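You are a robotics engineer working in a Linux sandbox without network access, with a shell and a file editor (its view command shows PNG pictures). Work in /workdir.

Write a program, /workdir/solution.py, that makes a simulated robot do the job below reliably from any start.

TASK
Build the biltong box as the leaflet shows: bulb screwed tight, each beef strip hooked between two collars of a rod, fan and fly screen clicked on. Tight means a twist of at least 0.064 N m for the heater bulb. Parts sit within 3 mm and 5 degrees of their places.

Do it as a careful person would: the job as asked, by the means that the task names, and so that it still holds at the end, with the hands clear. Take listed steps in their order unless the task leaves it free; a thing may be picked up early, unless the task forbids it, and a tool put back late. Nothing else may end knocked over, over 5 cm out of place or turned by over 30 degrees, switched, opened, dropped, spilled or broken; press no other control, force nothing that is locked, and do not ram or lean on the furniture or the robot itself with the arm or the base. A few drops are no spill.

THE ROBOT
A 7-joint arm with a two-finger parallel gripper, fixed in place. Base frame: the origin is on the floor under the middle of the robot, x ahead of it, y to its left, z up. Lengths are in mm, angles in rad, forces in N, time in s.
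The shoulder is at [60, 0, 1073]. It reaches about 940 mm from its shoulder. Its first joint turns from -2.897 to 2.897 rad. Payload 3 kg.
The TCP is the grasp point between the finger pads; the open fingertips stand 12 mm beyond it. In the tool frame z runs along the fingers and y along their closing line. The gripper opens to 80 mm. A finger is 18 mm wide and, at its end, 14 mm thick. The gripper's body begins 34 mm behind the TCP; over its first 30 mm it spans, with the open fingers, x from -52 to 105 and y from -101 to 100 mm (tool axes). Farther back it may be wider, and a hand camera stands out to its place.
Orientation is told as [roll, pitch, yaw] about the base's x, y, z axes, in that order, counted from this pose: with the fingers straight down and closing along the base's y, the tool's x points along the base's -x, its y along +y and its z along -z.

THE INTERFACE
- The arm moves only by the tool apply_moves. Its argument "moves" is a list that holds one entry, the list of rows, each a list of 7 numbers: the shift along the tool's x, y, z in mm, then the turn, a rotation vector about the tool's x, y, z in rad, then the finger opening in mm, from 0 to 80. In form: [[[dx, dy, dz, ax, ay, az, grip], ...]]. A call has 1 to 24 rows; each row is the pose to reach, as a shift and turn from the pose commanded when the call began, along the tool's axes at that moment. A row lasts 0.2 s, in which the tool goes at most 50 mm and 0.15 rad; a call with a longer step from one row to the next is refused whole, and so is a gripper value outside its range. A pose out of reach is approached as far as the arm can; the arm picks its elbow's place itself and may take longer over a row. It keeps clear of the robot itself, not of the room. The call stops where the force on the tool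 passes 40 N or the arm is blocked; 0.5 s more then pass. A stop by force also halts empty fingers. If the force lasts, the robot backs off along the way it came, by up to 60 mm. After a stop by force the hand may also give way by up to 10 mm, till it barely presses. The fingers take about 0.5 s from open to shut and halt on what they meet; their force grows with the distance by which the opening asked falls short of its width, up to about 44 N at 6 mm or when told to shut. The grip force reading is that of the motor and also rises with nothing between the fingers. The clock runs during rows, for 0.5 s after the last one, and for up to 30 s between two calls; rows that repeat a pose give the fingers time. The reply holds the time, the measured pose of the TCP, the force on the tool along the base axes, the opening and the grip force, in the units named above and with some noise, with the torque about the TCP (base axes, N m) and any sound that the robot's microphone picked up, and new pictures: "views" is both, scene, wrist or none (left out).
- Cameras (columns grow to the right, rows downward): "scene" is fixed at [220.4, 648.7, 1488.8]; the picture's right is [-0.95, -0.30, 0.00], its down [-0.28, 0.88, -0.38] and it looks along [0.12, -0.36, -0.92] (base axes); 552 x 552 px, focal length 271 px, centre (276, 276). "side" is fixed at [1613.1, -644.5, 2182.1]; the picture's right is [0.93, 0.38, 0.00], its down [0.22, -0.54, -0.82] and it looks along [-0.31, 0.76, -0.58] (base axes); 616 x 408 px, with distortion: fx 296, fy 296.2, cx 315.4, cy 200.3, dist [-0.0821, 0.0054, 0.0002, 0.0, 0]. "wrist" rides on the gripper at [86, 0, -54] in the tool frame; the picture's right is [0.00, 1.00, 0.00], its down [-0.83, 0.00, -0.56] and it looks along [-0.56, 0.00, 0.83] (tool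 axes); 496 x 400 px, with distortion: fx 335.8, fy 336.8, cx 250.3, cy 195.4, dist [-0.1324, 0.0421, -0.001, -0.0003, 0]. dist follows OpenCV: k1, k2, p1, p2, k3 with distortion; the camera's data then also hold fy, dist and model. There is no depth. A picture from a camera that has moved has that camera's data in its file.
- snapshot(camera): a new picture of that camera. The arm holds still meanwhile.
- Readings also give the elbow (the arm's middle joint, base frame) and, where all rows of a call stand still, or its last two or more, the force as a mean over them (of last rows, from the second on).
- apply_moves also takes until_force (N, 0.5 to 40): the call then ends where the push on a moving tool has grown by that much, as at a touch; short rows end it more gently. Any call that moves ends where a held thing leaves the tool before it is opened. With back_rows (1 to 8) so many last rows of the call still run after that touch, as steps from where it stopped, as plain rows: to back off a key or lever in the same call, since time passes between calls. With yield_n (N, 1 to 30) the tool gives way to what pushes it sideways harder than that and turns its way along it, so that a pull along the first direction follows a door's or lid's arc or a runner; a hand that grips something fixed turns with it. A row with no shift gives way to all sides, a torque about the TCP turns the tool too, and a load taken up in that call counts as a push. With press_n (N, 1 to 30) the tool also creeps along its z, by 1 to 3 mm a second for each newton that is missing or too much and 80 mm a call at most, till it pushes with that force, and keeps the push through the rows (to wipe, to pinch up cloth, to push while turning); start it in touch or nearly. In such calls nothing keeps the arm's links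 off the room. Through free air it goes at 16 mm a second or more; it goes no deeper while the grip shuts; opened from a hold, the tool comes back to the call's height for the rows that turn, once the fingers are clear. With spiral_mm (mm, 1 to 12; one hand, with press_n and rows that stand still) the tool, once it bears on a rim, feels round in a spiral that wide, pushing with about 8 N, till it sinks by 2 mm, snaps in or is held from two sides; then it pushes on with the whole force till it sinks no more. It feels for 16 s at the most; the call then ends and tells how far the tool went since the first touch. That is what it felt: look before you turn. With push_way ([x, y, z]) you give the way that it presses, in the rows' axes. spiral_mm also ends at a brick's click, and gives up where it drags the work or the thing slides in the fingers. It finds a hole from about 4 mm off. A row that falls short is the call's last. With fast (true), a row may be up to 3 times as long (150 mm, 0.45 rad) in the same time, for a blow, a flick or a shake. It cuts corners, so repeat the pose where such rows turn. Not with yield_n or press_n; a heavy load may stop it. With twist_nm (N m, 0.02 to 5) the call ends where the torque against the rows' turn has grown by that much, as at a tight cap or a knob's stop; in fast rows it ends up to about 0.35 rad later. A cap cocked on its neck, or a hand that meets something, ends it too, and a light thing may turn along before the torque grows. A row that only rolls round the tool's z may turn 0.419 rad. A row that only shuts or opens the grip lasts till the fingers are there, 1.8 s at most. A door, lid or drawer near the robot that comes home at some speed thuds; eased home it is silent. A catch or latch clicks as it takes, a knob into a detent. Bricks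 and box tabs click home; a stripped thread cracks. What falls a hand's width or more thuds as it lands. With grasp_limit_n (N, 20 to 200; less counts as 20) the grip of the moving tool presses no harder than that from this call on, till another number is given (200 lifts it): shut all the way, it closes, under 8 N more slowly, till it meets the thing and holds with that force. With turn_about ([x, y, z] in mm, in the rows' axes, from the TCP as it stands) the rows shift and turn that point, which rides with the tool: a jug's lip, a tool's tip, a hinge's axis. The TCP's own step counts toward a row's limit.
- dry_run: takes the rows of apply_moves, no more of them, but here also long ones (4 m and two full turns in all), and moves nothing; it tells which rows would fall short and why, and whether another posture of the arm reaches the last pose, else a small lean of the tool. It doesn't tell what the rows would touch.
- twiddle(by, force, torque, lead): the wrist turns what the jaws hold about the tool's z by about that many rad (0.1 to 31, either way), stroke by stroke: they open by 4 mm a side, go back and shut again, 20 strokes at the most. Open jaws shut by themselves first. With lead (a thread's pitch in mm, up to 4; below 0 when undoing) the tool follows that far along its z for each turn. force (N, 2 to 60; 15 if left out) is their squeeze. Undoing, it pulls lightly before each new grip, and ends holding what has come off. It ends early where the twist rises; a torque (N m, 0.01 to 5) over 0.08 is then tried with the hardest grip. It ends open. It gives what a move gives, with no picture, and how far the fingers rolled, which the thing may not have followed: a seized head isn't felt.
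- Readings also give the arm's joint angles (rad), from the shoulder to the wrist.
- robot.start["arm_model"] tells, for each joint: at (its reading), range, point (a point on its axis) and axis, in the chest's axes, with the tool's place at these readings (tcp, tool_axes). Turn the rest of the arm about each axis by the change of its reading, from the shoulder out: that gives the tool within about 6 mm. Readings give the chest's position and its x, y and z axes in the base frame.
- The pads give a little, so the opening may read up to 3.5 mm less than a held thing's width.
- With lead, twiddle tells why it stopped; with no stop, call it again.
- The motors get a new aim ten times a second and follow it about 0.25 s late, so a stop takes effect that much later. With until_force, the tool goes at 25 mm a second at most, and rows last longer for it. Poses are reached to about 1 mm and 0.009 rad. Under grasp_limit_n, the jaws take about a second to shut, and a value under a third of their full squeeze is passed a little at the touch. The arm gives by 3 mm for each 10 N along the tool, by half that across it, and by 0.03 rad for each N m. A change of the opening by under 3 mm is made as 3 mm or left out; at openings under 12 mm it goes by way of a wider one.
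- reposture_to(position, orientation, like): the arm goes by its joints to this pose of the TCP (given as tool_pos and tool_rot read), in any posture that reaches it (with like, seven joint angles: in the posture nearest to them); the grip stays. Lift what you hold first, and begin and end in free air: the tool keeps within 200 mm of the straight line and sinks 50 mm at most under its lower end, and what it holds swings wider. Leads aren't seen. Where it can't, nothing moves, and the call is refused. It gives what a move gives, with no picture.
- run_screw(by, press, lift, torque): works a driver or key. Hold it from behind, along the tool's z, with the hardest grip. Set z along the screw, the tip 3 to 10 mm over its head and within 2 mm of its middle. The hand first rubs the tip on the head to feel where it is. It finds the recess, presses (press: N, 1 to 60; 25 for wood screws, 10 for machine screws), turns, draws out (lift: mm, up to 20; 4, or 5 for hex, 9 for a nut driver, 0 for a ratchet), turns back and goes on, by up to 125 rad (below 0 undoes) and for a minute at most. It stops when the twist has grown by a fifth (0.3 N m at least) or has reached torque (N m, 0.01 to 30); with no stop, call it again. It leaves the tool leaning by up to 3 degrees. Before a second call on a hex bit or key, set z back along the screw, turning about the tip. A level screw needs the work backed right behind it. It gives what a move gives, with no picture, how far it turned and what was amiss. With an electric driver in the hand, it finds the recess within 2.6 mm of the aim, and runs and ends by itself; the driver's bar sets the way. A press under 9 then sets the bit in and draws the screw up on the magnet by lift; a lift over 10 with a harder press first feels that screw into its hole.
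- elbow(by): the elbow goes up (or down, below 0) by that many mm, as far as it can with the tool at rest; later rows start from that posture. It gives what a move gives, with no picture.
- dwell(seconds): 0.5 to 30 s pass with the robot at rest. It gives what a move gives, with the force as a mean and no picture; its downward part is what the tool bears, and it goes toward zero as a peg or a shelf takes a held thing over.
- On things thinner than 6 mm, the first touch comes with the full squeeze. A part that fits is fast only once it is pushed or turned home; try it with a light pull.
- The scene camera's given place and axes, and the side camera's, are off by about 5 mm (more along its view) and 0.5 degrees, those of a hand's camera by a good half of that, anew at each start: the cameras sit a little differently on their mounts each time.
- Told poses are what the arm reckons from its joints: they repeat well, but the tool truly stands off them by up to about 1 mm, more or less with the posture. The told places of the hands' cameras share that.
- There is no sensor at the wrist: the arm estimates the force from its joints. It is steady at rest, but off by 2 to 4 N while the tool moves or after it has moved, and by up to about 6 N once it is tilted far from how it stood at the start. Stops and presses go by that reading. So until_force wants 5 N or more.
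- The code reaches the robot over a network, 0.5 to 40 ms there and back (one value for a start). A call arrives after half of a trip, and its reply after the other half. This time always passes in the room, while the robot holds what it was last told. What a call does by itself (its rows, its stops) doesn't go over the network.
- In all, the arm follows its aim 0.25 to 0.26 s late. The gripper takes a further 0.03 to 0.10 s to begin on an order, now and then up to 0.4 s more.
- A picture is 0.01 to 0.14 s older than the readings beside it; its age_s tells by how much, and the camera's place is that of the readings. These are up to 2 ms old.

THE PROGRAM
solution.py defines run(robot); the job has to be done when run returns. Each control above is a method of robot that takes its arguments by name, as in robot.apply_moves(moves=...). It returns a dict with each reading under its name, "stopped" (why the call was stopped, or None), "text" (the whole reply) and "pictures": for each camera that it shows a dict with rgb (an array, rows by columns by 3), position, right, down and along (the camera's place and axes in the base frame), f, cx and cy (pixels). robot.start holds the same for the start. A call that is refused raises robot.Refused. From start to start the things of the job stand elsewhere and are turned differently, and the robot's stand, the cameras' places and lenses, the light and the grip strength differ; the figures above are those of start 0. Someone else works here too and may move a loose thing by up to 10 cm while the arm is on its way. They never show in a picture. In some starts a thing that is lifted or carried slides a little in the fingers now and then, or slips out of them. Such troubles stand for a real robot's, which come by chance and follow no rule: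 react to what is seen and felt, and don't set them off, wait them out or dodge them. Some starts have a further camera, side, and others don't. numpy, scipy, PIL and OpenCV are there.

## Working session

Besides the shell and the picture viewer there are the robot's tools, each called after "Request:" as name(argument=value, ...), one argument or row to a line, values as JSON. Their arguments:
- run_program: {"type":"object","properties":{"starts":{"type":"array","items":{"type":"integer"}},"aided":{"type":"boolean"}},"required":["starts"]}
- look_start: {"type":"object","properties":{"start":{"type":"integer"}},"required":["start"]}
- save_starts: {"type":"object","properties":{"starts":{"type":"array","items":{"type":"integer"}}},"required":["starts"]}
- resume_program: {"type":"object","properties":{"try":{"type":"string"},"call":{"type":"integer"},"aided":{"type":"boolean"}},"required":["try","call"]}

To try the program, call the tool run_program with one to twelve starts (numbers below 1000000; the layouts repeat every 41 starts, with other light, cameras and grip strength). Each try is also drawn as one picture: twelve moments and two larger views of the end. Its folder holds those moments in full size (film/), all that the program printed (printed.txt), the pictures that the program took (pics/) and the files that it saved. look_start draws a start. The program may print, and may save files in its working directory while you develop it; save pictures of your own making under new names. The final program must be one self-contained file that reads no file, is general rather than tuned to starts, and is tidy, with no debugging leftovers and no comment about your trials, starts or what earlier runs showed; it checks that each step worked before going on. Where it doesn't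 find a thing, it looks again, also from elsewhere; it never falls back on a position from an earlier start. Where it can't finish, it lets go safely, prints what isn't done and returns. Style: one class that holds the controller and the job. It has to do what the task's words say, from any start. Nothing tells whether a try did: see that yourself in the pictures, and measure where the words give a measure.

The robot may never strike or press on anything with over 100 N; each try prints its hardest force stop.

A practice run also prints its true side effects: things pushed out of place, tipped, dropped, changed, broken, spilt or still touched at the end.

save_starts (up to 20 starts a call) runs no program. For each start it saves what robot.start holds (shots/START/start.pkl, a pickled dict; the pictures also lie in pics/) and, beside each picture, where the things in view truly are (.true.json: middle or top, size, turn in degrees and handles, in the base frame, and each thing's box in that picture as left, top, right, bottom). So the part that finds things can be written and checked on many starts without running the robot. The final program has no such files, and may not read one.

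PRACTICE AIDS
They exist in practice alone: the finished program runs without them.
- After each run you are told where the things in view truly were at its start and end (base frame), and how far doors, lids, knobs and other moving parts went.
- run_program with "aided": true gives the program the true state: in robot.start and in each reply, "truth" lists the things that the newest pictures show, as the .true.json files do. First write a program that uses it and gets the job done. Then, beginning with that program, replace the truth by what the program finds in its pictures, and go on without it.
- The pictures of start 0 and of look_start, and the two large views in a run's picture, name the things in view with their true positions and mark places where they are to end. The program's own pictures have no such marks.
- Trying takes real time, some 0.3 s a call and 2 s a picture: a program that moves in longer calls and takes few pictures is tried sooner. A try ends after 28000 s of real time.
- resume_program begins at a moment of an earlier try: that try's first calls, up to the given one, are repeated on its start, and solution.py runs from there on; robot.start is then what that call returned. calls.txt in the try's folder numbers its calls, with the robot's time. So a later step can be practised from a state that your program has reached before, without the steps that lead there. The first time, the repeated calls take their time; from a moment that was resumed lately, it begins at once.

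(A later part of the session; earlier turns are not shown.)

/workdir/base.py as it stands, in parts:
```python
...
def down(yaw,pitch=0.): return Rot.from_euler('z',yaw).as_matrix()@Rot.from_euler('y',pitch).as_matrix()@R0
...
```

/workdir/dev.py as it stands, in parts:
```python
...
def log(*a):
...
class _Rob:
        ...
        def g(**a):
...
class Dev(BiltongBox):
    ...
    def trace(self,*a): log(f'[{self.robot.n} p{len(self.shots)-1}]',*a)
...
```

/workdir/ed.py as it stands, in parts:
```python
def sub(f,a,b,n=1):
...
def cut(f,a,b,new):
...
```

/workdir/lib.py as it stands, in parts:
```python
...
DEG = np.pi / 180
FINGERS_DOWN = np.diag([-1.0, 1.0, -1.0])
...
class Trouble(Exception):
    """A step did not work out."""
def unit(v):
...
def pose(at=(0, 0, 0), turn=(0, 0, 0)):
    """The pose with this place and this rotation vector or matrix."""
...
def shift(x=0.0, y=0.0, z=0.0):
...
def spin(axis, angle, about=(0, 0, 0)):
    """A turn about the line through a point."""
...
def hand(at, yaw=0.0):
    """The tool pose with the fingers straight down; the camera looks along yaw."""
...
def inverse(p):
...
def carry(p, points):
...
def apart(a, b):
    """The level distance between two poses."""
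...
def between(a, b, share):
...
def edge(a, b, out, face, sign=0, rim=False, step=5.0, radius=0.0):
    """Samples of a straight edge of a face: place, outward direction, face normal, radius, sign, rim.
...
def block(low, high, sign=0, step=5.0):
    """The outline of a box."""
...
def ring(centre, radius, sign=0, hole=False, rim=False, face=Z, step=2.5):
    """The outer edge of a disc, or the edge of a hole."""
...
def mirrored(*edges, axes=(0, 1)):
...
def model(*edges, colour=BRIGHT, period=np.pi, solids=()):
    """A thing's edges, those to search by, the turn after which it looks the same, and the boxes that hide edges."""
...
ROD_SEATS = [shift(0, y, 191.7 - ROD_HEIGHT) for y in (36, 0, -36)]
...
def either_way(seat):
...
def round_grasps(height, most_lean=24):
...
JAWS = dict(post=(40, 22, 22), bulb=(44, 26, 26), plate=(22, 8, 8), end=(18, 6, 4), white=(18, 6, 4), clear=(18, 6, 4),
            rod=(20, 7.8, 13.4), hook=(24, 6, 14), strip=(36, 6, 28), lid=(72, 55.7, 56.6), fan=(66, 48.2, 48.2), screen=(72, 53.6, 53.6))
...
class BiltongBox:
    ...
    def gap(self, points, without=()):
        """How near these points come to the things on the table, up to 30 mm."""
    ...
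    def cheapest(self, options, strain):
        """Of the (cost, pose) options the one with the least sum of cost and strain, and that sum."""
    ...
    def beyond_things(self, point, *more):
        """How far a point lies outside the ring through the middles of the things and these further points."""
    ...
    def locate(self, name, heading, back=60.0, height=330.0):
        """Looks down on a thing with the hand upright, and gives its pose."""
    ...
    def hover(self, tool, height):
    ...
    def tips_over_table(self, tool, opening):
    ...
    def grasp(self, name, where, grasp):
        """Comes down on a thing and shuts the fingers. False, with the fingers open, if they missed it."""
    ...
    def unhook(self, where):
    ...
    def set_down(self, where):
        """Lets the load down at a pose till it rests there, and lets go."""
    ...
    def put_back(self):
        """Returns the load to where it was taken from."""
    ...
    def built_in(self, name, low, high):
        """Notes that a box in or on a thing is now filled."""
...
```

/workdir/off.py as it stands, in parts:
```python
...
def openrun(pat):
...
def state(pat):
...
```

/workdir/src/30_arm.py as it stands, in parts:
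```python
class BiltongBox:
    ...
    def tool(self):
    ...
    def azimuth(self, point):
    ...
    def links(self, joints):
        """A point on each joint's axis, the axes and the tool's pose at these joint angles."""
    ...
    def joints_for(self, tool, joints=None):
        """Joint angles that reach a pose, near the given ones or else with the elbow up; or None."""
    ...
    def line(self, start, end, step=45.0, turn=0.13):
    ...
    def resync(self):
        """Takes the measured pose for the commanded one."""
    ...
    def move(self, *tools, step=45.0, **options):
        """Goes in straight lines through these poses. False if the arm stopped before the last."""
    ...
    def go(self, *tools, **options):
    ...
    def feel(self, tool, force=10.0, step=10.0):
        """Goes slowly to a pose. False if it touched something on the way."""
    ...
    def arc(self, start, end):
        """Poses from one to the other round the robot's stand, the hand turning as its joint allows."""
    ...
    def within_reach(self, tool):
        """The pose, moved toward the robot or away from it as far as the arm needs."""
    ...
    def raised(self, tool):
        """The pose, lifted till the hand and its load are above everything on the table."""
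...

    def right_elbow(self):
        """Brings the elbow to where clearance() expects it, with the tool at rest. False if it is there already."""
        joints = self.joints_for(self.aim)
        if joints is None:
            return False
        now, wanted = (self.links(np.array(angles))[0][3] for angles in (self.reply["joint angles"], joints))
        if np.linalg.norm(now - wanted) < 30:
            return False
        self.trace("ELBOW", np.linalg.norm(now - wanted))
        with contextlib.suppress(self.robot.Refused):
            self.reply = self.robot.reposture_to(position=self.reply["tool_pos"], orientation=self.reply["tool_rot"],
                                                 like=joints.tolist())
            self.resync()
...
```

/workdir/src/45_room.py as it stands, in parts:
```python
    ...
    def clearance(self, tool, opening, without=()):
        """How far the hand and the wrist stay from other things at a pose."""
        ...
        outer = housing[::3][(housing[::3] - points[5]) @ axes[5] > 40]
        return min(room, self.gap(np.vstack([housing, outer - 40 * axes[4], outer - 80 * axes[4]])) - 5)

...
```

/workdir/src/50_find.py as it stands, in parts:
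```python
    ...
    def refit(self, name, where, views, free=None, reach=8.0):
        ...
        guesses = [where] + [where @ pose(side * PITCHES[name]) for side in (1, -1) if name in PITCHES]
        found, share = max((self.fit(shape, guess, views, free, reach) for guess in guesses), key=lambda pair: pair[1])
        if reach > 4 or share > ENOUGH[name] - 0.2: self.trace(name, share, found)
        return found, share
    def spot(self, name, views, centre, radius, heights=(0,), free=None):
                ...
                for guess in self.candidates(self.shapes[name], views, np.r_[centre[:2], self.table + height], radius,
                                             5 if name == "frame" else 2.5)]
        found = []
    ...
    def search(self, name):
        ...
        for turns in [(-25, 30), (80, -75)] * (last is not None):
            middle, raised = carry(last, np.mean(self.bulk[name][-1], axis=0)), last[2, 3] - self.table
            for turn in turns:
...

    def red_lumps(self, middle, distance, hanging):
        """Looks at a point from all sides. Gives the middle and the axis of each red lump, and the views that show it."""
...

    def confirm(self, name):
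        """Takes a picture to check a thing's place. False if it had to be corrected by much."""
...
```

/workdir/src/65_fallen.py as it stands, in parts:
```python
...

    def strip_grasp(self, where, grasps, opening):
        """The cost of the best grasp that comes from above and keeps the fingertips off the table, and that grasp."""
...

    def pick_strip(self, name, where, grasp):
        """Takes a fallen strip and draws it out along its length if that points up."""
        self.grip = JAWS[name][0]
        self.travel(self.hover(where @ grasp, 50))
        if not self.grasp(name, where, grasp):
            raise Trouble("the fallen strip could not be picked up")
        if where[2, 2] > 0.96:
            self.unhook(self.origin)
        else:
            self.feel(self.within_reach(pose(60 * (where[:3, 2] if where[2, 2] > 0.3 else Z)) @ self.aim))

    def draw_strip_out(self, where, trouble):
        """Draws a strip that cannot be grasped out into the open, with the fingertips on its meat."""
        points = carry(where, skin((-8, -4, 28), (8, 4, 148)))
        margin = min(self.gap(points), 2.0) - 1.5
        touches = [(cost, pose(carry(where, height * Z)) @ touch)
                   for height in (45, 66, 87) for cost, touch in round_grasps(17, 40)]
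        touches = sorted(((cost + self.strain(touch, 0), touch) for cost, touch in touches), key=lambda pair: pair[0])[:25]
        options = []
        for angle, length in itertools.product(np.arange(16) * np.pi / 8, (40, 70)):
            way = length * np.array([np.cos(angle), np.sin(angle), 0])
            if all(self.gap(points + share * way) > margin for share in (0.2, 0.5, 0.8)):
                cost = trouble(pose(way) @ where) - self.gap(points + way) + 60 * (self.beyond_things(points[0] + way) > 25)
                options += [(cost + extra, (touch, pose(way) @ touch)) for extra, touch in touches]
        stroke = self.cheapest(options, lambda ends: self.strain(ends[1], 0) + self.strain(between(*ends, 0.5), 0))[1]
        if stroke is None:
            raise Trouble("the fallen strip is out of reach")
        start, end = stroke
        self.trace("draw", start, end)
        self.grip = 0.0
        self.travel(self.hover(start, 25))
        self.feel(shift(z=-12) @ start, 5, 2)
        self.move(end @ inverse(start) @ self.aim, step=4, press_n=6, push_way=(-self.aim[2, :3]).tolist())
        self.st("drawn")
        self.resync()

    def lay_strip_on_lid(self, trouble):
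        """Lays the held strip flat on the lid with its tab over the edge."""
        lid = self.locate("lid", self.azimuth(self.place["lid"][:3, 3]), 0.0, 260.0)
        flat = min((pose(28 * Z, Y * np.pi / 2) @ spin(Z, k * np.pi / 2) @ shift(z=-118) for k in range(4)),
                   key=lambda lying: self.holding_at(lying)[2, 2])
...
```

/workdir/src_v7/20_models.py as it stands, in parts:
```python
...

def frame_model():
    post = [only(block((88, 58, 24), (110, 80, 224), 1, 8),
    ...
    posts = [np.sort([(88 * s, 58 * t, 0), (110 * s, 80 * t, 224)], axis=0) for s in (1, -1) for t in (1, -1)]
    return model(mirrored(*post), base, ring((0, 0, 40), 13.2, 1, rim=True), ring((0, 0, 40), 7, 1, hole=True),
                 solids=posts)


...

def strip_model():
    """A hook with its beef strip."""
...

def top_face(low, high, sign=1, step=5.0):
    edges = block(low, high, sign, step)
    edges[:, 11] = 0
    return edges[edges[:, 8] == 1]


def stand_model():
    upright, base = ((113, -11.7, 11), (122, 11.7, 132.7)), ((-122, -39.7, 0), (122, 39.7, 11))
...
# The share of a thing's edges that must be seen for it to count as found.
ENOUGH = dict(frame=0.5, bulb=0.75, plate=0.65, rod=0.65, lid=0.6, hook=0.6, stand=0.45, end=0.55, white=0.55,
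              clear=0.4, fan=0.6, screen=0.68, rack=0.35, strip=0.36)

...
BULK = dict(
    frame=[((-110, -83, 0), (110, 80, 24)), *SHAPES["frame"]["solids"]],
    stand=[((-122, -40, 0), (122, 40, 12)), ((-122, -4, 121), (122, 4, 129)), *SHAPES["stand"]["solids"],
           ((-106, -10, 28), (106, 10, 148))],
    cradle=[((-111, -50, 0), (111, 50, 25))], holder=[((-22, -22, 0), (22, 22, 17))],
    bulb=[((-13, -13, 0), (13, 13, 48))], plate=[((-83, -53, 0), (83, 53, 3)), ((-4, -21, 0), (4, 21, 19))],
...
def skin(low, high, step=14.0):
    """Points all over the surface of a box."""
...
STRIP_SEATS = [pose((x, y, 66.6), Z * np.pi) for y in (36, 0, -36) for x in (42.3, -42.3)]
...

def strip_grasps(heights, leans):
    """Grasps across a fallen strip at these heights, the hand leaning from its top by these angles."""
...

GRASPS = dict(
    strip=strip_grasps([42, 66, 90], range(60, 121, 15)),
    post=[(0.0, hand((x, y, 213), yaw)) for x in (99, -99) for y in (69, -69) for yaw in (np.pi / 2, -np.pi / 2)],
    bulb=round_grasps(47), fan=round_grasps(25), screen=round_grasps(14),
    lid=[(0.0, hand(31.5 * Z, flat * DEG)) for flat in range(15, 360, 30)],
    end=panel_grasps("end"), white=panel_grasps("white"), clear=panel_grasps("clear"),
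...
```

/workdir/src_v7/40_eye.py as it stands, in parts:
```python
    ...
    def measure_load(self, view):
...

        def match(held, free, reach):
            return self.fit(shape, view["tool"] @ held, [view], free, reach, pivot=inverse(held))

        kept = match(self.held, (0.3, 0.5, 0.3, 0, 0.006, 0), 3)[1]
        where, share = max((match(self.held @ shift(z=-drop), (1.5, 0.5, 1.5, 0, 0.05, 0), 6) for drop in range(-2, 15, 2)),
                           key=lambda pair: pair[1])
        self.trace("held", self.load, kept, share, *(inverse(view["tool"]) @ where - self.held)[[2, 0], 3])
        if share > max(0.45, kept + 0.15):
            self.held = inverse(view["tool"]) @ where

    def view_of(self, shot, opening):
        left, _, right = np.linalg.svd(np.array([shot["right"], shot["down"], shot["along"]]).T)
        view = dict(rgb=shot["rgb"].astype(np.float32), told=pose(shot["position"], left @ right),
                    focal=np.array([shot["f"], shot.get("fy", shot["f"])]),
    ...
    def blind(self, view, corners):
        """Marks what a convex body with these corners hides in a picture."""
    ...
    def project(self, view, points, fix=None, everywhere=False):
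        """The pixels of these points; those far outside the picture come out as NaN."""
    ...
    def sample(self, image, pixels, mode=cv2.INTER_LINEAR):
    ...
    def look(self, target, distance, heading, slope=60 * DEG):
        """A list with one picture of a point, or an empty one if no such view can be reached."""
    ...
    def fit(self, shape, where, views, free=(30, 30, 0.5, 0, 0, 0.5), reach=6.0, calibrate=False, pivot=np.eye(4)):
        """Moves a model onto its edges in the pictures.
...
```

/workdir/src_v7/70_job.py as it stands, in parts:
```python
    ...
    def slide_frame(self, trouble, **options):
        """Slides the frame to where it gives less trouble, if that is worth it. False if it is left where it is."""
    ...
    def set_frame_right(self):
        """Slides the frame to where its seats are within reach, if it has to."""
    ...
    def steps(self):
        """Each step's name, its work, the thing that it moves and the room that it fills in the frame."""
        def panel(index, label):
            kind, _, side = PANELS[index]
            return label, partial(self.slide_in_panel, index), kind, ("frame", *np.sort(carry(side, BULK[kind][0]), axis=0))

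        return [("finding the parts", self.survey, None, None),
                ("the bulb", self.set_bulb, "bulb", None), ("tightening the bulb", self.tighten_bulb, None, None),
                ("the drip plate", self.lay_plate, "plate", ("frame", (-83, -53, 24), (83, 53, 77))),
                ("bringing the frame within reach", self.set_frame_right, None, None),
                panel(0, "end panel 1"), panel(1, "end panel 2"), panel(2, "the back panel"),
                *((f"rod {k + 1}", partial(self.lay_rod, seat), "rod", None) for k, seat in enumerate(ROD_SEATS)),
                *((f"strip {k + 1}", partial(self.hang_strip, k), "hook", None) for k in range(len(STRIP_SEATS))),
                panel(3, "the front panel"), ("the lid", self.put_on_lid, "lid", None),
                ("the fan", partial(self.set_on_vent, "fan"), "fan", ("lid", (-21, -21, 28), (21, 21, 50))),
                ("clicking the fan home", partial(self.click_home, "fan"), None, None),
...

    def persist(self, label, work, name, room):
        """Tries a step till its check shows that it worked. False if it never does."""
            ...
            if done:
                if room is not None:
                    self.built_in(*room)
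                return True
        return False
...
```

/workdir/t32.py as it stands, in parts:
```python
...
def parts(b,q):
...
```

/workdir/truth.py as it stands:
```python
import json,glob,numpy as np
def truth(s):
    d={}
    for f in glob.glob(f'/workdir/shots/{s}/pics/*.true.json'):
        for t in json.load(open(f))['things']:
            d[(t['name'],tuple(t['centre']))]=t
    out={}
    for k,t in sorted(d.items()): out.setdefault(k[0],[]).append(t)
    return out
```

```bash
cd /workdir && python3 - <<'E'
from ed import *
sub('20_models.py','''    return model(mirrored(*post), base, ring((0, 0, 40), 13.2, 1, rim=True), ring((0, 0, 40), 7, 1, hole=True),
                 solids=posts)
''','''    frame = model(mirrored(*post), base, ring((0, 0, 40), 13.2, 1, rim=True), ring((0, 0, 40), 7, 1, hole=True),
                  solids=posts)
    return dict(frame, key=np.vstack([frame["key"], *(top_face(*box, step=2.5) for box in posts)]))
''')
cut('20_models.py','def top_face(','def stand_model','')
sub('20_models.py','def frame_model():','''def top_face(low, high, sign=1, step=5.0):
    edges = block(low, high, sign, step)
    edges[:, 11] = 0
    return edges[edges[:, 8] == 1]


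def frame_model():''')
sub('20_models.py','frame=0.5, bulb=0.75','frame=0.48, bulb=0.75')
sub('20_models.py','strip=0.36)','strip=0.42)')
sub('50_find.py','''        found, share = max((self.fit(shape, guess, views, free, reach) for guess in guesses), key=lambda pair: pair[1])
''','''        if reach > 4:
            guesses.append(self.fit(shape, self.fit(shape, where, views, free, 24)[0], views, free, 14)[0])
        found, share = max((self.fit(shape, guess, views, free, reach) for guess in guesses), key=lambda pair: pair[1])
''')
sub('50_find.py','5 if name == "frame" else 2.5)]','5 if name == "frame" and radius > 200 else 2.5)]')
sub('50_find.py','middle, raised = carry(last, np.mean(self.bulk[name][-1], axis=0)), last[2, 3] - self.table',
 'middle, raised = carry(last, np.mean(self.bulk[name], axis=(0, 1))), last[2, 3] - self.table')
cut('40_eye.py','''        def match(held, free, reach):''','''    def view_of(''','''        def match(held, free, reach):
            where, share = self.fit(shape, view["tool"] @ held, [view], free, reach, pivot=inverse(held))
            held = inverse(view["tool"]) @ where
            return share - 0.015 * np.linalg.norm((held @ inverse(self.held))[:3, 3]), held

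        kept = match(self.held, (0.3, 0.5, 0.3, 0, 0.006, 0), 3)[0]
        share, held = max((match(self.held @ shift(z=-drop), (1.5, 0.5, 1.5, 0, 0.05, 0), 6) for drop in range(-2, 15, 2)),
                          key=lambda pair: pair[0])
        self.trace("held", self.load, kept, share, *(held @ inverse(self.held))[[2, 0], 3])
        if share > max(0.34, kept + 0.12):
            self.held = held

''')
cut('50_find.py','    def red_lumps(','    def confirm(','''    def meat_in(self, view, hanging):
        """Where a picture is as red as beef, apart from the frame's switch and the strips that hang at these poses."""
        view = dict(view, free=view["free"].copy())
        self.blind(view, carry(self.place["frame"], skin((56, -86, 0), (84, -78, 22), 500)))
        for where in hanging:
            self.blind(view, carry(where, skin((-17, -12, 24), (17, 12, 108), 500)))
        red, green, _ = np.moveaxis(view["rgb"], 2, 0)
        return (red - green > 0.42 * (red + green + 10)) * view["free"]

    def red_lumps(self, views, middle, hanging):
        """The middle and the axis of each red lump round a point, and the views that show it; the best seen first."""
        grid = np.stack(np.meshgrid(*(np.arange(-240, 241, 4) + at for at in middle[:2]),
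                                    np.arange(4, 260, 4) + self.table), axis=-1)
        votes = [self.sample(self.meat_in(view, hanging), self.project(view, grid.reshape(len(grid), -1, 3)),
                             cv2.INTER_NEAREST).reshape(grid.shape[:3]) for view in views]
        lumps = []
        for least in range(len(views), 1, -1):
            labels = ndimage.label(sum(votes) >= least)[0]
            sizes = np.bincount(labels[labels > 0], minlength=1)
            for label in np.argsort(-sizes)[:min(6, np.sum(sizes > 70))]:
                cloud = grid[labels == label]
                centre = cloud.mean(axis=0)
                clear = [view for view, vote in zip(views, votes) if vote[labels == label].mean() > 0.7]
                if len(clear) > 1 and self.beyond_things(centre) < 120:
                    lumps.append((centre, np.linalg.svd(cloud - centre, full_matrices=False)[2][0], clear))
        return lumps

    def fit_strip(self, centre, axis, views):
        """The pose of the strip whose meat is this lump, and the share of its edges seen; 0 if it has no white tab."""
        def best(guesses, reach):
            return max((self.fit(self.shapes["strip"], guess, views, (6, 6, 8, 0.2, 0.2, 0.3), reach, pivot=shift(z=80))
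                        for guess in guesses), key=lambda pair: pair[1] * self.has_tab(pair[0], views))

        side = unit(np.cross(axis, (0.01, 0.02, 1)))
        where, share = best((pose(centre, np.c_[side, np.cross(up, side), up]) @ pose(-66 * Z, Z * roll * DEG)
                             for up in (axis, -axis) for roll in range(0, 360, 45)), 14)
        for _ in range(2):
            where, share = best((where @ pose(along * Z, Z * roll * DEG)
                                 for along in (0, 7, -7) for roll in (0, 25, -25, 90, 180, 270)), 10)
        return where, share * self.has_tab(where, views)

    def has_tab(self, where, views):
        """Whether a strip at this pose would be above the table and have its tab where the pictures are white."""
        colours = np.array([self.sample(view["rgb"], self.project(view, carry(where, [141 * Z])))[0] for view in views])
        lowest = carry(where, [29 * Z, 148 * Z])[:, 2].min()
        return lowest > self.table - 4 and np.mean(colours.min(axis=1) > 0.55 * colours.max(axis=1) + 10) > 0.45

    def look_round(self, point, distance, turns):
        return [view for turn in turns for view in self.look(point, distance, self.azimuth(point) + turn * DEG, 63 * DEG)]

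    def open_sides(self, point):
        """Up to five turns from the arm's plane at which nothing stands between the camera and a point."""
        def sight(turn):
            return carry(pose(point, Z * (self.azimuth(point) + turn * DEG)), np.outer(range(30, 300, 6), (-0.45, 0, 0.89)))

        turns = sorted(range(-100, 201, 20), key=lambda turn: -min(5.0, self.gap(sight(turn))))
        clear = sorted(turn for k, turn in enumerate(turns) if k < 5 or self.gap(sight(turn)) >= 5)
        return [clear[k] for k in np.linspace(0, len(clear) - 1, 5).round().astype(int)]

    def find_strip(self, index):
        """The pose of a strip that has fallen, in whatever way it lies."""
        frame, stand = self.place["frame"], self.place["stand"]
        hanging = [frame @ seat for seat in STRIP_SEATS[:index]] + [stand @ peg for peg in self.pegs[index + 1:]]
        middles = [self.fallen, carry(stand, 40 * Z), carry(frame, 100 * Z), carry(self.place["lid"], 40 * Z)]
        best, found, tried = ENOUGH["strip"], None, []
        for middle in middles[self.fallen is None:]:
            for rough, *_ in self.red_lumps(self.look_round(middle, 450, (-80, -25, 30, 100, 170)), middle, hanging)[:5]:
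                if any(np.linalg.norm(rough - other) < 70 for other in tried):
                    continue
                tried.append(rough)
                for centre, axis, views in self.red_lumps(self.look_round(rough, 300, self.open_sides(rough)), rough, hanging)[:3]:
                    where, share = self.fit_strip(centre, axis, views)
                    self.trace("strip", len(views), np.array([share]), carry(where, 88 * Z), where[:3, :3].T.ravel())
                    if share > best:
                        best, found = share, where
                    if best > 0.52:
                        return found
        if found is None:
            raise Trouble("the strip was not found")
        return found

''')
E
./build.sh && cat > t38.py <<'E'
from off import *
import re,time
for run,st,index in (('050_start46','strip1',2),('050_start18','strip2',3),('050_start47','strip0',1),('050_start50','strip0',1),('048_start15','rod2',0)):
    b,V,_=openrun(run); s=state(run+'/state_'+st+'*'); b.place=s.place; b.bulk=s.bulk
    seen={}
    for m in re.finditer(r'\[\d+ p(\d+)\] strip (\d) \[[^\]]*\] \[([^\]]*)\]',open(f'runs/{run}/log.txt').read()): seen.setdefault(int(m[1]),np.array(m[3].split(),float))
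    for p,c in list(seen.items())[-9::2]:
        b.place={k:v for k,v in V[p]['shot']['place'].items()}
        hanging=[b.place['frame']@x for x in STRIP_SEATS[:index]]+[b.place['stand']@q for q in b.pegs[index+1:]]
        t=time.time(); out=[]
        for centre,axis,views in b.red_lumps(V[p-4:p+1],c,hanging)[:3]:
            w,q=b.fit_strip(centre,axis,views); out.append(f'{len(views)}v {q:.2f} {carry(w,88*Z).round()} up{w[2,2]:.2f}')
        print(run,p,out,round(time.time()-t))
E
python3 t38.py
```

```text
050_start46 291 ['2v 0.00 [748. 384. 793.] up0.90', '2v 0.00 [790. 386. 780.] up0.92'] 5
050_start46 311 ['3v 0.00 [770.  25. 791.] up0.96', '2v 0.00 [754.  31. 756.] up-0.96', '2v 0.15 [806. 236. 814.] up-0.71'] 7
050_start46 331 [] 1
050_start46 355 ['3v 0.28 [760.  23. 793.] up0.86', '3v 0.00 [695.  50. 816.] up-1.00', '2v 0.00 [764.  33. 759.] up-0.96'] 8
050_start46 375 ['2v 0.00 [750. 391. 799.] up0.76'] 2
050_start18 143 ['3v 0.65 [467. 463. 800.] up0.99', '2v 0.33 [469. 463. 797.] up0.99'] 5
050_start18 167 ['3v 0.58 [468. 462. 799.] up0.99', '2v 0.38 [470. 459. 814.] up0.99'] 5
050_start18 187 [] 1
050_start18 211 ['3v 0.59 [468. 463. 799.] up0.99', '2v 0.52 [469. 462. 797.] up1.00'] 5
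050_start18 231 [] 1
050_start47 74 ['5v 0.69 [664. 359. 748.] up0.09', '5v 0.69 [664. 359. 749.] up0.09', '3v 0.00 [669. 332. 745.] up-0.94'] 12
050_start47 99 ['4v 0.81 [615. 315. 749.] up0.10', '4v 0.81 [615. 315. 749.] up0.10'] 8
050_start47 123 ['4v 0.80 [615. 315. 749.] up0.10', '4v 0.81 [615. 315. 749.] up0.10'] 7
050_start47 148 ['5v 0.82 [589. 251. 749.] up0.09', '5v 0.82 [589. 251. 749.] up0.09', '3v 0.00 [595. 210. 733.] up-0.76'] 12
050_start50 72 ['3v 0.84 [586. 243. 792.] up0.83', '2v 0.43 [590. 236. 814.] up0.96', '2v 0.00 [526. 231. 853.] up1.00'] 7
048_start15 74 ['5v 0.84 [625. 297. 748.] up0.07', '5v 0.84 [626. 297. 748.] up0.07', '4v 0.87 [626. 297. 748.] up0.07'] 14
048_start15 99 ['2v 0.00 [399. 511. 803.] up-0.60', '2v 0.00 [675. 200. 731.] up-0.45'] 4
048_start15 123 ['2v 0.00 [515. 333. 894.] up-0.99', '2v 0.00 [522. 328. 828.] up1.00'] 4
048_start15 152 ['2v 0.00 [515. 327. 778.] up-0.99', '2v 0.00 [599. 219. 800.] up0.90'] 4
```

```bash
cd /workdir && python3 - <<'E'
from ed import *
cut('50_find.py','    def fit_strip(','    def look_round(','''    def colour_match(self, poses, views):
        """For each pose of a strip, how much of its meat is seen red and how much of its tab white."""
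        heights = np.array([34, 45, 60, 75, 92, 130, 136, 141, 146])
        points = np.array([carry(where, np.outer(heights, Z)) for where in poses])
        colours = np.array([self.sample(view["rgb"], self.project(view, points)) for view in views])
        red, white = is_beef(colours[:, :, :5]), colours[:, :, 5:].min(axis=3) > 0.6 * colours[:, :, 5:].max(axis=3) + 10
        return red.mean(axis=(0, 2)) * white.mean(axis=(0, 2)) * (points[..., 2].min(axis=1) > self.table - 2)

    def fit_strip(self, centre, axis, views):
        """The pose of the strip whose meat is this lump, and the share of its edges seen; 0 if the colours are wrong."""
        def best(guesses, reach):
            fits = [self.fit(self.shapes["strip"], guess, views, (5, 5, 6, 0.1, 0.1, 0.3), reach, pivot=shift(z=80))
                    for guess in guesses]
            right = self.colour_match([where for where, _ in fits], views) > 0.35
            return max(((where, share * ok) for (where, share), ok in zip(fits, right)), key=lambda pair: pair[1])

        side, tilts = unit(np.cross(axis, (0.01, 0.02, 1))), np.linspace(-0.24, 0.24, 9)
        lines = np.array([pose(centre, np.c_[side, np.cross(up, side), up]) @ pose(turn=(a, b, 0)) @ shift(z=-middle)
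                          for up in (axis, -axis) for a in tilts for b in tilts for middle in range(50, 83, 4)])
        matches = self.colour_match(lines, views)
        top = lines[matches.argmax()]
        good = lines[(matches >= 0.9 * matches.max()) & (lines[:, :3, 2] @ top[:3, 2] > 0)]
        tabs = good[:, :3, 3] + 141 * good[:, :3, 2]
        where = good[np.linalg.norm(tabs - tabs.mean(axis=0), axis=1).argmin()]
        where, share = best([where @ spin(Z, roll * DEG) for roll in range(0, 360, 30)], 8)
        for _ in range(2):
            where, share = best([where @ pose(along * Z, Z * roll * DEG)
                                 for along in (0, 6, -6) for roll in (0, 25, -25, 180)], 8)
        return where, share

''')
sub('50_find.py','''        red, green, _ = np.moveaxis(view["rgb"], 2, 0)
        return (red - green > 0.42 * (red + green + 10)) * view["free"]
''','''        return is_beef(view["rgb"]) * view["free"]
''')
sub('20_models.py','''def strip_model():''','''def is_beef(rgb):
    return rgb[..., 0] - rgb[..., 1] > 0.42 * (rgb[..., 0] + rgb[..., 1] + 10)


def strip_model():''')
E
./build.sh && sed -i 's/list(seen.items())\[-9::2\]/list(seen.items())[:10:2]/' t38.py && python3 t38.py
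```

```text
050_start46 91 ['3v 0.00 [772.  29. 797.] up0.94', '3v 0.00 [686.  53. 852.] up1.00', '2v 0.47 [771.  29. 790.] up0.96'] 6
050_start46 111 ['3v 0.00 [772.  28. 797.] up0.94', '2v 0.00 [772.  29. 797.] up0.94', '2v 0.00 [ 718. -153.  753.] up-0.01'] 5
050_start46 135 ['3v 0.00 [771.  28. 798.] up0.94', '3v 0.00 [686.  55. 878.] up1.00', '2v 0.52 [770.  28. 798.] up0.96'] 5
050_start46 155 ['2v 0.00 [750. 390. 802.] up0.87', '2v 0.00 [812. 414. 769.] up-0.31'] 3
050_start46 175 ['3v 0.00 [771.  28. 797.] up0.94', '2v 0.45 [770.  28. 795.] up0.94', '2v 0.00 [687.  52. 874.] up1.00'] 5
050_start18 101 ['4v 0.76 [625. 313. 812.] up1.00', '3v 0.76 [625. 313. 812.] up1.00', '2v 0.80 [663. 323. 828.] up1.00'] 6
050_start18 133 ['3v 0.62 [467. 463. 800.] up0.99', '2v 0.71 [467. 463. 800.] up0.99'] 4
050_start18 157 ['3v 0.60 [469. 462. 800.] up0.99', '2v 0.69 [469. 462. 800.] up0.99'] 4
050_start18 177 ['3v 0.59 [469. 462. 800.] up0.99', '2v 0.69 [468. 462. 800.] up0.99'] 4
050_start18 201 ['3v 0.62 [468. 463. 799.] up0.99', '2v 0.70 [468. 462. 800.] up0.99'] 4
050_start47 74 ['5v 0.69 [664. 359. 749.] up0.09', '5v 0.68 [664. 359. 749.] up0.09', '3v 0.00 [652. 341. 804.] up0.96'] 8
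050_start47 99 ['4v 0.81 [615. 315. 749.] up0.10', '4v 0.81 [615. 315. 749.] up0.10'] 5
050_start47 123 ['4v 0.80 [615. 315. 749.] up0.10', '4v 0.80 [615. 315. 749.] up0.10'] 5
050_start47 148 ['5v 0.83 [589. 251. 748.] up0.09', '5v 0.83 [589. 251. 748.] up0.09', '3v 0.00 [579. 233. 794.] up0.96'] 9
050_start50 72 ['3v 0.84 [586. 243. 792.] up0.83', '2v 0.84 [586. 243. 792.] up0.83', '2v 0.00 [519. 242. 785.] up-0.98'] 6
048_start15 74 ['5v 0.85 [626. 297. 748.] up0.07', '5v 0.85 [626. 297. 748.] up0.07', '4v 0.87 [626. 297. 749.] up0.07'] 9
048_start15 99 ['2v 0.00 [433. 457. 853.] up0.70', '2v 0.00 [673. 200. 733.] up-0.44'] 3
048_start15 123 ['2v 0.00 [513. 321. 948.] up0.95', '2v 0.00 [514. 335. 797.] up-1.00'] 3
048_start15 152 ['2v 0.00 [515. 327. 778.] up-0.99', '2v 0.00 [603. 209. 792.] up0.73'] 3
```

```bash
cd /workdir && cat > t39.py <<'E'
from off import *
b,V,_=openrun('050_start46')
up=unit(np.array([788.6,33.3,846.9])-[752.4,23.4,741.4]); 
for i in (89,90,91):
    P=np.array([752.4,23.4,741.4])+np.outer(np.array([34,45,60,75,92,130,136,141,146])-29,up)
    print(b.sample(V[i]['rgb'],b.project(V[i],P)).round().astype(int).tolist())
E
python3 t39.py
```

```text
[[53, 6, 4], [62, 6, 3], [67, 7, 5], [64, 8, 4], [55, 20, 16], [244, 233, 217], [251, 241, 225], [247, 236, 221], [138, 115, 91]]
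[[63, 7, 3], [66, 7, 3], [73, 11, 6], [70, 9, 4], [113, 97, 85], [143, 118, 93], [148, 120, 93], [151, 124, 96], [141, 115, 88]]
[[21, 2, 1], [20, 3, 2], [18, 3, 2], [55, 44, 37], [225, 215, 201], [153, 128, 100], [136, 113, 88], [124, 102, 79], [126, 104, 81]]
```

```bash
cd /workdir && python3 - <<'E'
from ed import *
sub('50_find.py','''        red, white = is_beef(colours[:, :, :5]), colours[:, :, 5:].min(axis=3) > 0.6 * colours[:, :, 5:].max(axis=3) + 10
''','''        red, tab = is_beef(colours[:, :, :5]), colours[:, :, 5:]
        white = tab.min(axis=3) > 0.52 * tab.max(axis=3) + 5
''')
sub('50_find.py','[34, 45, 60, 75, 92, 130','[34, 45, 58, 72, 86, 130')
sub('50_find.py','views) > 0.35','views) > 0.3')
E
./build.sh && python3 t38.py | cut -c1-150
```

```text
050_start46 91 ['3v 0.64 [772.  29. 797.] up0.94', '3v 0.00 [686.  61. 871.] up0.97', '2v 0.66 [772.  29. 797.] up0.94'] 5
050_start46 111 ['3v 0.62 [771.  28. 797.] up0.94', '2v 0.66 [771.  29. 797.] up0.94', '2v 0.00 [ 775. -168.  763.] up0.29'] 5
050_start46 135 ['3v 0.64 [771.  28. 798.] up0.94', '3v 0.00 [689.  60. 885.] up0.96', '2v 0.66 [771.  28. 798.] up0.94'] 6
050_start46 155 ['2v 0.00 [750. 390. 802.] up0.87', '2v 0.22 [809. 412. 766.] up-0.19'] 3
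050_start46 175 ['3v 0.63 [771.  28. 797.] up0.94', '2v 0.65 [771.  28. 797.] up0.94', '2v 0.00 [687.  52. 873.] up1.00'] 5
050_start18 101 ['4v 0.76 [625. 313. 812.] up1.00', '3v 0.76 [625. 313. 813.] up1.00', '2v 0.80 [663. 323. 828.] up1.00'] 6
050_start18 133 ['3v 0.62 [467. 463. 800.] up0.99', '2v 0.72 [467. 463. 800.] up0.99'] 4
050_start18 157 ['3v 0.60 [469. 462. 800.] up0.99', '2v 0.69 [469. 462. 800.] up0.99'] 4
050_start18 177 ['3v 0.59 [469. 462. 800.] up0.99', '2v 0.70 [468. 462. 800.] up0.99'] 4
050_start18 201 ['3v 0.62 [468. 463. 799.] up0.99', '2v 0.69 [468. 462. 800.] up0.99'] 4
050_start47 74 ['5v 0.69 [664. 359. 749.] up0.09', '5v 0.69 [664. 359. 749.] up0.09', '3v 0.43 [653. 332. 804.] up0.98'] 10
050_start47 99 ['4v 0.81 [615. 315. 749.] up0.10', '4v 0.81 [615. 315. 749.] up0.10'] 6
050_start47 123 ['4v 0.80 [615. 315. 749.] up0.10', '4v 0.80 [615. 315. 749.] up0.10'] 6
050_start47 148 ['5v 0.82 [589. 251. 748.] up0.09', '5v 0.83 [590. 251. 748.] up0.09', '3v 0.41 [580. 225. 792.] up0.95'] 9
050_start50 72 ['3v 0.84 [586. 243. 792.] up0.83', '2v 0.84 [586. 243. 792.] up0.83', '2v 0.00 [513. 233. 860.] up1.00'] 5
048_start15 74 ['5v 0.85 [626. 297. 748.] up0.07', '5v 0.85 [626. 297. 748.] up0.07', '4v 0.87 [626. 297. 749.] up0.07'] 9
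048_start15 99 ['2v 0.20 [420. 472. 831.] up0.60', '2v 0.00 [673. 200. 733.] up-0.44'] 3
048_start15 123 ['2v 0.00 [508. 330. 937.] up0.98', '2v 0.00 [518. 332. 798.] up-1.00'] 3
048_start15 152 ['2v 0.00 [522. 327. 807.] up-0.95', '2v 0.00 [602. 209. 786.] up0.79'] 3
```

```bash
cd /workdir && python3 - <<'E'
from ed import *
sub('20_models.py','strip=0.42)','strip=0.47)')
sub('50_find.py','''                    if share > best:
                        best, found = share, where
                    if best > 0.52:''','''                    if share > best and all(apart(where, other) > 12 or where[2, 2] < 0.99 for other in hanging):
                        best, found = share, where
                    if best > 0.55:''')
cut('20_models.py','def strip_grasps(','GRASPS = dict(','''def strip_grasps(heights, leans, offsets):
    """Grasps across a fallen strip at these heights, the hand leaning from its top by these angles."""
    return [(0.2 * abs(lean) + 10 * (side % 2 == 0) + 2 * (back - 4),
             pose(height * Z, Z * side * np.pi / 2) @ spin(Y, lean * DEG) @ hand((aside, 0, back), yaw))
            for height, lean, side, yaw, (aside, back) in itertools.product(heights, leans, range(4), (0, np.pi), offsets)]


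TAB_GRASPS = strip_grasps([141], range(0, 65, 8), [(0, 4), (4, 4), (0, 8)])

''')
sub('20_models.py','strip=strip_grasps([42, 66, 90], range(60, 121, 15)),','strip=strip_grasps([42, 66, 88], (30, 38, 46, 60, 75, 90, 105, 120), [(0, 4), (0, 8)]),')
cut('65_fallen.py','    def strip_grasp(','    def pick_strip(','''    def leaning_strain(self, tool, opening, without):
        """The strain of a pose in which the hand may lean far; it has to keep off the table and the joints' stops."""
        if tool[2, 2] > -0.5 or self.tips_over_table(tool, opening) < -5:
            return np.inf
        strain = self.strain(tool, opening, without, 33)
        joints = self.joints_for(tool) if strain < np.inf else None
        if joints is None:
            return np.inf
        slack = np.abs(self.joint_range - joints[:, None])[4:].min()
        return strain + 30 * (1 + tool[2, 2]) + 300 * max(0.0, 0.35 - slack)

    def strip_grasp(self, where, grasps, opening):
        """The cost of the best of these grasps on a strip at this pose, and that grasp."""
        self.place["strip"] = where
        best = self.cheapest(grasps, lambda grasp: self.leaning_strain(where @ grasp, opening, ("strip",)))
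        del self.place["strip"]
        return best

''')
E
./build.sh && cat > t40.py <<'E'
from off import *
import re,time
for run,st,index,p,c in (('050_start46','strip1',2,91,(772,29,797)),('050_start18','strip2',3,133,(467,463,800)),('050_start47','strip0',1,74,(664,359,749)),('050_start47','strip0',1,99,(615,315,749)),('050_start50','strip0',1,72,(586,243,792)),('048_start15','rod2',0,74,(626,297,748))):
    b,V,_=openrun(run); s=state(run+'/state_'+st+'*'); b.bulk=s.bulk
    b.place={k:v for k,v in V[p]['shot']['place'].items()}
    b.bulk['frame']=b.bulk['frame']+[((101*s_,-43,185),(112*s_,43,199)) if s_>0 else ((-112,-43,185),(-101,43,199)) for s_ in (1,-1)]
    b.bulk["stand"] = BULK["stand"][:-1] + [carry(peg, box) for peg in b.pegs[index + 1:] for box in BULK["hook"]]
    hanging=[b.place['frame']@x for x in STRIP_SEATS[:index]]+[b.place['stand']@q for q in b.pegs[index+1:]]
    w,q=b.fit_strip(*b.red_lumps(V[p-4:p+1],np.array(c,float),hanging)[0])
    print(run,p,round(q,2),'foot',carry(inverse(b.place['frame'])@w,29*Z),'tab',carry(inverse(b.place['frame'])@w,141*Z))
    for nm,G,op in (('tab',TAB_GRASPS,24),('tab',TAB_GRASPS,18),('meat',GRASPS['strip'],36),('meat',GRASPS['strip'],22)):
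        t=time.time(); c_,g=b.strip_grasp(w,G,op)
        print('   ',nm,op,round(c_,1),None if g is None else (g[:3,3],round(np.degrees(np.arccos(-g[2,2]))),'closing',g[:3,1],'tilt',round(np.degrees(np.arccos(-(w@g)[2,2]))),b.joints_for(w@g)[4:]),round(time.time()-t,1))
E
python3 t40.py
```

```text
050_start46 91 0.64 foot [-126.    -13.31    1.46] tab [-111.76  -48.08  106.97]
    tab 24 inf None 0.2
    tab 18 inf None 0.2
    meat 36 inf None 0.2
    meat 22 inf None 0.2
050_start18 133 0.62 foot [25.01 91.19  1.07] tab [ 24.33  78.61 112.36]
    tab 24 inf None 0.3
    tab 18 inf None 0.3
    meat 36 47.9 (array([-0.  , -4.93, 94.3 ]), 38, 'closing', array([-1.,  0.,  0.]), 'tilt', 32, array([ 0.62,  0.83, -2.2 ])) 0.3
    meat 22 47.9 (array([-0.  , -4.93, 94.3 ]), 38, 'closing', array([-1.,  0.,  0.]), 'tilt', 32, array([ 0.62,  0.83, -2.2 ])) 0.3
050_start47 74 0.69 foot [210.95 -29.55   2.41] tab [128.56  45.61  12.73]
    tab 24 inf None 0.0
    tab 18 inf None 0.0
    meat 36 77.0 (array([ 0.  ,  6.93, 62.  ]), 120, 'closing', array([-1.,  0.,  0.]), 'tilt', 35, array([0.72, 0.48, 1.23])) 0.1
    meat 22 77.0 (array([ 0.  ,  6.93, 62.  ]), 120, 'closing', array([-1.,  0.,  0.]), 'tilt', 35, array([0.72, 0.48, 1.23])) 0.1
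050_start47 99 0.81 foot [208.41 -94.99   2.28] tab [125.33 -20.66  13.11]
    tab 24 inf None 0.0
    tab 18 inf None 0.0
    meat 36 inf None 0.1
    meat 22 inf None 0.1
050_start50 72 0.84 foot [172.11   0.41   3.7 ] tab [110.38  12.46  96.37]
    tab 24 inf None 0.3
    tab 18 inf None 0.3
    meat 36 57.6 (array([-3.86,  0.  , 89.04]), 75, 'closing', array([0., 1., 0.]), 'tilt', 42, array([ 1.07,  0.67, -2.57])) 0.2
    meat 22 57.6 (array([-3.86,  0.  , 89.04]), 75, 'closing', array([0., 1., 0.]), 'tilt', 42, array([ 1.07,  0.67, -2.57])) 0.2
048_start15 74 0.85 foot [-154.94   34.47    4.27] tab [-246.6   -29.4    12.17]
    tab 24 inf None 0.0
    tab 18 inf None 0.0
    meat 36 inf None 0.1
    meat 22 inf None 0.1
```

```bash
cd /workdir && python3 - <<'E'
from ed import *
cut('65_fallen.py','    def pick_strip(',None,'''    def pick_strip(self, name, where, grasp):
        """Takes a fallen strip and frees it from what it hangs on or leans on."""
        self.grip = JAWS[name][0]
        tool = where @ grasp
        back = self.within_reach(shift(z=25) @ tool @ shift(z=-30))
        self.travel(back)
        self.feel(tool @ shift(z=-12), 8)
        if not self.grasp(name, where, grasp):
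            raise Trouble("the fallen strip could not be picked up")
        crook = carry(inverse(self.place["stand"]) @ where, 125 * Z)
        if np.hypot(crook[1], crook[2] - 125) < 6 or where[2, 2] > 0.96 and where[2, 3] > self.table + 50:
            self.unhook(self.origin)
        else:
            self.feel(back)

    def draw_strip_out(self, where, trouble):
        """Draws a lying strip out into the open with the fingertips on its meat. False if there is no room for that."""
        points = carry(where, skin((-8, -4, 28), (8, 4, 148)))
        margin = min(self.gap(points), 2.0) - 1.5
        touches = [(cost, pose(carry(where, height * Z)) @ touch)
                   for height in (45, 66, 87) for cost, touch in round_grasps(17, 40)]
        touches = [(cost + self.leaning_strain(touch, 0), touch) for cost, touch in touches]
        touches = sorted((pair for pair in touches if pair[0] < np.inf), key=lambda pair: pair[0])[:25]
        options = []
        for angle, length in itertools.product(np.arange(16) * np.pi / 8, (40, 70) * bool(touches)):
            way = length * np.array([np.cos(angle), np.sin(angle), 0])
            if all(self.gap(points + share * way) > margin for share in (0.2, 0.5, 0.8)):
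                cost = trouble(pose(way) @ where) + 2 * self.crowding(pose(way) @ where)
                options += [(cost + extra, (touch, pose(way) @ touch)) for extra, touch in touches]
        stroke = self.cheapest(options, lambda ends: self.strain(ends[1], 0) + self.strain(between(*ends, 0.5), 0))[1]
        if stroke is None:
            return False
        start, end = stroke
        self.trace("draw", start, end)
        self.grip = 0.0
        self.travel(self.hover(start, 40))
        self.feel(shift(z=6) @ start, 5)
        self.feel(shift(z=-12) @ start, 5, 2)
        self.move(end @ inverse(start) @ self.aim, step=4, press_n=6, push_way=(-self.aim[2, :3]).tolist())
        self.st("drawn")
        self.resync()
        return True

    def crowding(self, where):
        """How much nearer than is handy a strip's meat is to the frame, to the stand and to what lies beyond the parts."""
        meat = carry(where, 66 * Z)
        room = [np.linalg.norm(np.maximum(np.abs(carry(inverse(self.place[name]), meat)[:2]) - half, 0))
                for name, half in (("frame", (110, 80)), ("stand", (122, 12)))]
        return max(0.0, 110 - room[0]) + 0.5 * max(0.0, 60 - room[1]) + max(0.0, self.beyond_things(meat) - 10)

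    def rests_on_lid(self):
        """Poses in which a strip lies flat on the lid with its tab over the edge."""
        rims = [shift(110, y) for y in (55, -55)] + [pose((x, 80, 0), Z * np.pi / 2) for x in (-80, -55, 55, 80)]
        return [side @ rim @ pose(28 * Z, Y * np.pi / 2) @ pose(-118 * Z, Z * np.pi / 2)
                for side in either_way(self.place["lid"]) for rim in rims]

    def best_rest(self, rests, grasp):
        """The cost of laying a strip that is held like this at one of the (cost, pose) rests, and the pose for that."""
        roll = min((spin(Z, k * np.pi / 2) for k in range(4)), key=lambda roll: (rests[0][1] @ roll @ grasp)[2, 2])
        return self.cheapest([(cost, rest @ roll) for cost, rest in rests],
                             lambda rest: self.leaning_strain(rest @ grasp, 36, ("lid",)))

    def best_peg(self, peg, grasp):
        return self.cheapest([(0.0, way) for way in either_way(self.place["stand"] @ peg)],
                             lambda way: self.leaning_strain(way @ grasp, 16, ("stand",), -0.4))

    def rehang_strip(self, index):
        """Finds a strip that has fallen and hangs it back on the stand. True if it hangs in its seat after all."""
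        peg = shift(x=max(37 * index - 110, -84))
        for name in self.place.keys() & {"hook", "strip"}:
            self.fallen = np.r_[self.place.pop(name)[:2, 3], self.table + 40]
        tab_grasps = [(cost + self.best_peg(peg, grasp)[0], grasp) for cost, grasp in TAB_GRASPS]
        by_tab = partial(self.strip_grasp, grasps=tab_grasps, opening=JAWS["hook"][0])
        costs = [by_tab(rest)[0] for rest in self.rests_on_lid()]
        by_meat = partial(self.strip_grasp, opening=JAWS["strip"][0], grasps=GRASPS["strip"],
                          then=lambda grasp: self.best_rest(list(zip(costs, self.rests_on_lid())), grasp)[0])
        for _ in range(6):
            self.grip = 80.0
            where = self.find_strip(index)
            self.fallen = carry(where, 88 * Z)
            astray = np.linalg.norm(self.fallen - carry(self.place["frame"] @ STRIP_SEATS[index], 88 * Z))
            if astray < 5 and where[2, 2] > 0.98:
                return True
            if (grasp := by_tab(where)[1]) is not None:
                self.trace("by tab", by_tab(where)[0], grasp)
                self.pick_strip("hook", where, grasp)
                self.pegs[index], self.origin = peg, self.best_peg(peg, grasp)[1]
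                self.put_back()
                self.set_frame_right()
                return False
            if (grasp := by_meat(where)[1]) is not None:
                self.pick_strip("strip", where, grasp)
                self.locate("lid", self.azimuth(self.place["lid"][:3, 3]), 0.0, 260.0)
                least, rest = self.best_rest(list(zip(costs, self.rests_on_lid())), grasp)
                if rest is None:
                    raise Trouble("there is no room to lay the strip down")
                self.trace("lay", least, carry(rest, 88 * Z), rest[:3, 2])
                self.set_down(rest)
                self.fallen = carry(rest, 88 * Z)
                del self.place["strip"]
            elif where[2, 2] > 0.45 or not self.draw_strip_out(where, lambda spot: min(by_meat(spot)[0], 200.0)):
                if not self.slide_frame(lambda frame: 4 * self.crowding(where)):
                    break
        raise Trouble("the fallen strip is out of reach")
''')
sub('65_fallen.py','def leaning_strain(self, tool, opening, without):','def leaning_strain(self, tool, opening, without=(), steepest=-0.5):')
sub('65_fallen.py','if tool[2, 2] > -0.5 or','if tool[2, 2] > steepest or')
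sub('65_fallen.py','''    def strip_grasp(self, where, grasps, opening):
        """The cost of the best of these grasps on a strip at this pose, and that grasp."""
        self.place["strip"] = where
        best = self.cheapest(grasps, lambda grasp: self.leaning_strain(where @ grasp, opening, ("strip",)))
        del self.place["strip"]
        return best
''','''    def strip_grasp(self, where, grasps, opening, then=lambda grasp: 0.0):
        """The cost of the best of these grasps on a strip at this pose, with that of what follows, and that grasp."""
        self.place["strip"] = where
        costs = [cost + self.leaning_strain(where @ grasp, opening, ("strip",)) if cost < np.inf else cost
                 for cost, grasp in grasps]
        del self.place["strip"]
        return self.cheapest(zip(costs, (grasp for _, grasp in grasps)), then)
''')
sub('45_room.py','''        return min(room, self.gap(np.vstack([housing, outer - 40 * axes[4], outer - 80 * axes[4]])) - 5)''',
'''        wrist = np.vstack([housing, *(outer - back * axes[4] for back in (40, 80, 120))])
        return min(room, self.gap(wrist) - 5, wrist[:, 2].min() - self.table - 10)''')
cut('30_arm.py','    def right_elbow(',None,'''    def reposture(self, tool, joints):
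        """Goes by the joints to a pose, in the posture nearest to these angles."""
        turn = Rotation.from_matrix(tool[:3, :3] @ FINGERS_DOWN).as_euler("xyz")
        with contextlib.suppress(self.robot.Refused):
            self.reply = self.robot.reposture_to(position=tool[:3, 3].tolist(), orientation=turn.tolist(),
                                                 like=joints.tolist())
            self.resync()

    def right_elbow(self, slack):
        """Brings the elbow to where clearance() expects it, with the tool at rest. False if it is there already."""
        joints = self.joints_for(self.aim)
        if joints is None:
            return False
        now, wanted = (self.links(np.array(angles))[0][3] for angles in (self.reply["joint angles"], joints))
        if np.linalg.norm(now - wanted) < slack:
            return False
        self.trace("ELBOW", np.linalg.norm(now - wanted))
        self.reposture(self.aim, joints)
        return True

    def travel(self, tool):
        """Rises till it is clear of everything, crosses over and comes down."""
        up, over = self.raised(self.aim), self.raised(tool)
        if not self.move(*map(self.within_reach, self.line(self.aim, up) + [self.raised(p) for p in self.arc(up, over)])):
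            high = self.hover(over, 60)
            joints = self.joints_for(high)
            if self.reply["stopped"] or joints is None or self.raised(self.aim)[2, 3] > self.aim[2, 3] + 15:
                raise Trouble(f"the arm was held up: {self.reply['stopped'] or 'it fell short'}")
            self.trace("SWING", over)
            self.move(self.hover(self.aim, 60))
            self.reposture(high, joints)
            self.go(over)
        low = tool[2, 3] < over[2, 3] - 60
        if self.right_elbow(10 if low else 30) or not np.allclose(over, tool):
            self.go(*map(self.within_reach, self.line(over, tool)[:-1]), tool, step=15)
''')
# rod ends
sub('70_job.py','''            return label, partial(self.slide_in_panel, index), kind, ("frame", *np.sort(carry(side, BULK[kind][0]), axis=0))
''','''            return label, partial(self.slide_in_panel, index), kind, [("frame", carry(side, BULK[kind][0]))]

        def rod(index, seat):
            ends = [("frame", carry(way, ((101, -7, 11), (112, 7, 24)))) for way in either_way(seat)]
            return f"rod {index + 1}", partial(self.lay_rod, seat), "rod", ends
''')
s=open('/workdir/src/70_job.py').read()
s=s.replace('*((f"rod {k + 1}", partial(self.lay_rod, seat), "rod", None) for k, seat in enumerate(ROD_SEATS)),','*(rod(k, seat) for k, seat in enumerate(ROD_SEATS)),')
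s=s.replace('("frame", (-83, -53, 24), (83, 53, 77))','[("frame", ((-83, -53, 24), (83, 53, 77)))]').replace('("lid", (-21, -21, 28), (21, 21, 50))','[("lid", ((-21, -21, 28), (21, 21, 50)))]')
i=s.index('        return [("finding the parts"'); j=s.index('    def persist')
s=s[:i]+s[i:j].replace(', None)',', [])')+s[j:]
s=s.replace('''                if room is not None:
                    self.built_in(*room)
''','''                for whole, corners in rooms:
                    self.built_in(whole, *np.sort(corners, axis=0))
''').replace('def persist(self, label, work, name, room):','def persist(self, label, work, name, rooms):').replace('the room that it fills in the frame','the boxes that it fills in the frame or the lid')
open('/workdir/src/70_job.py','w').write(s)
E
sed -n '/def steps/,/def build/p' src/70_job.py; cat >> dev.py <<'E'
_go=Dev.go
def _g(self,*t,**k):
    try: _go(self,*t,**k)
    except Trouble: self.trace('SHORT',t[-1],'AT',self.tool,self.reply['joint angles']); raise
Dev.go=_g
E
./build.sh
```

```text
    def steps(self):
        """Each step's name, its work, the thing that it moves and the boxes that it fills in the frame or the lid."""
        def panel(index, label):
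            kind, _, side = PANELS[index]
            return label, partial(self.slide_in_panel, index), kind, [("frame", carry(side, BULK[kind][0]))]

        def rod(index, seat):
            ends = [("frame", carry(way, ((101, -7, 11), (112, 7, 24)))) for way in either_way(seat)]
            return f"rod {index + 1}", partial(self.lay_rod, seat), "rod", ends

        return [("finding the parts", self.survey, None, []),
                ("the bulb", self.set_bulb, "bulb", []), ("tightening the bulb", self.tighten_bulb, None, []),
                ("the drip plate", self.lay_plate, "plate", [("frame", ((-83, -53, 24), (83, 53, 77)))]),
                ("bringing the frame within reach", self.set_frame_right, None, []),
                panel(0, "end panel 1"), panel(1, "end panel 2"), panel(2, "the back panel"),
                *(rod(k, seat) for k, seat in enumerate(ROD_SEATS)),
                *((f"strip {k + 1}", partial(self.hang_strip, k), "hook", []) for k in range(len(STRIP_SEATS))),
                panel(3, "the front panel"), ("the lid", self.put_on_lid, "lid", []),
                ("the fan", partial(self.set_on_vent, "fan"), "fan", [("lid", ((-21, -21, 28), (21, 21, 50)))]),
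                ("clicking the fan home", partial(self.click_home, "fan"), None, []),
                ("the fly screen", partial(self.set_on_vent, "screen"), "screen", []),
                ("clicking the fly screen home", partial(self.click_home, "screen"), None, [])]

    def persist(self, label, work, name, rooms):
        """Tries a step till its check shows that it worked. False if it never does."""
        for _ in range(5):
            self.goal = None
            try:
                if self.disturbed("frame"):
                    self.set_frame_right()
                done = work() is not False
            except (Trouble, self.robot.Refused) as trouble:
                print(f"{label}: {trouble}")
                self.trace("TROUBLE", label, trouble)
                self.clear_hand()
                done = name is not None and self.sits(name)
            if done:
                for whole, corners in rooms:
                    self.built_in(whole, *np.sort(corners, axis=0))
                return True
        return False

    def build(self):
```

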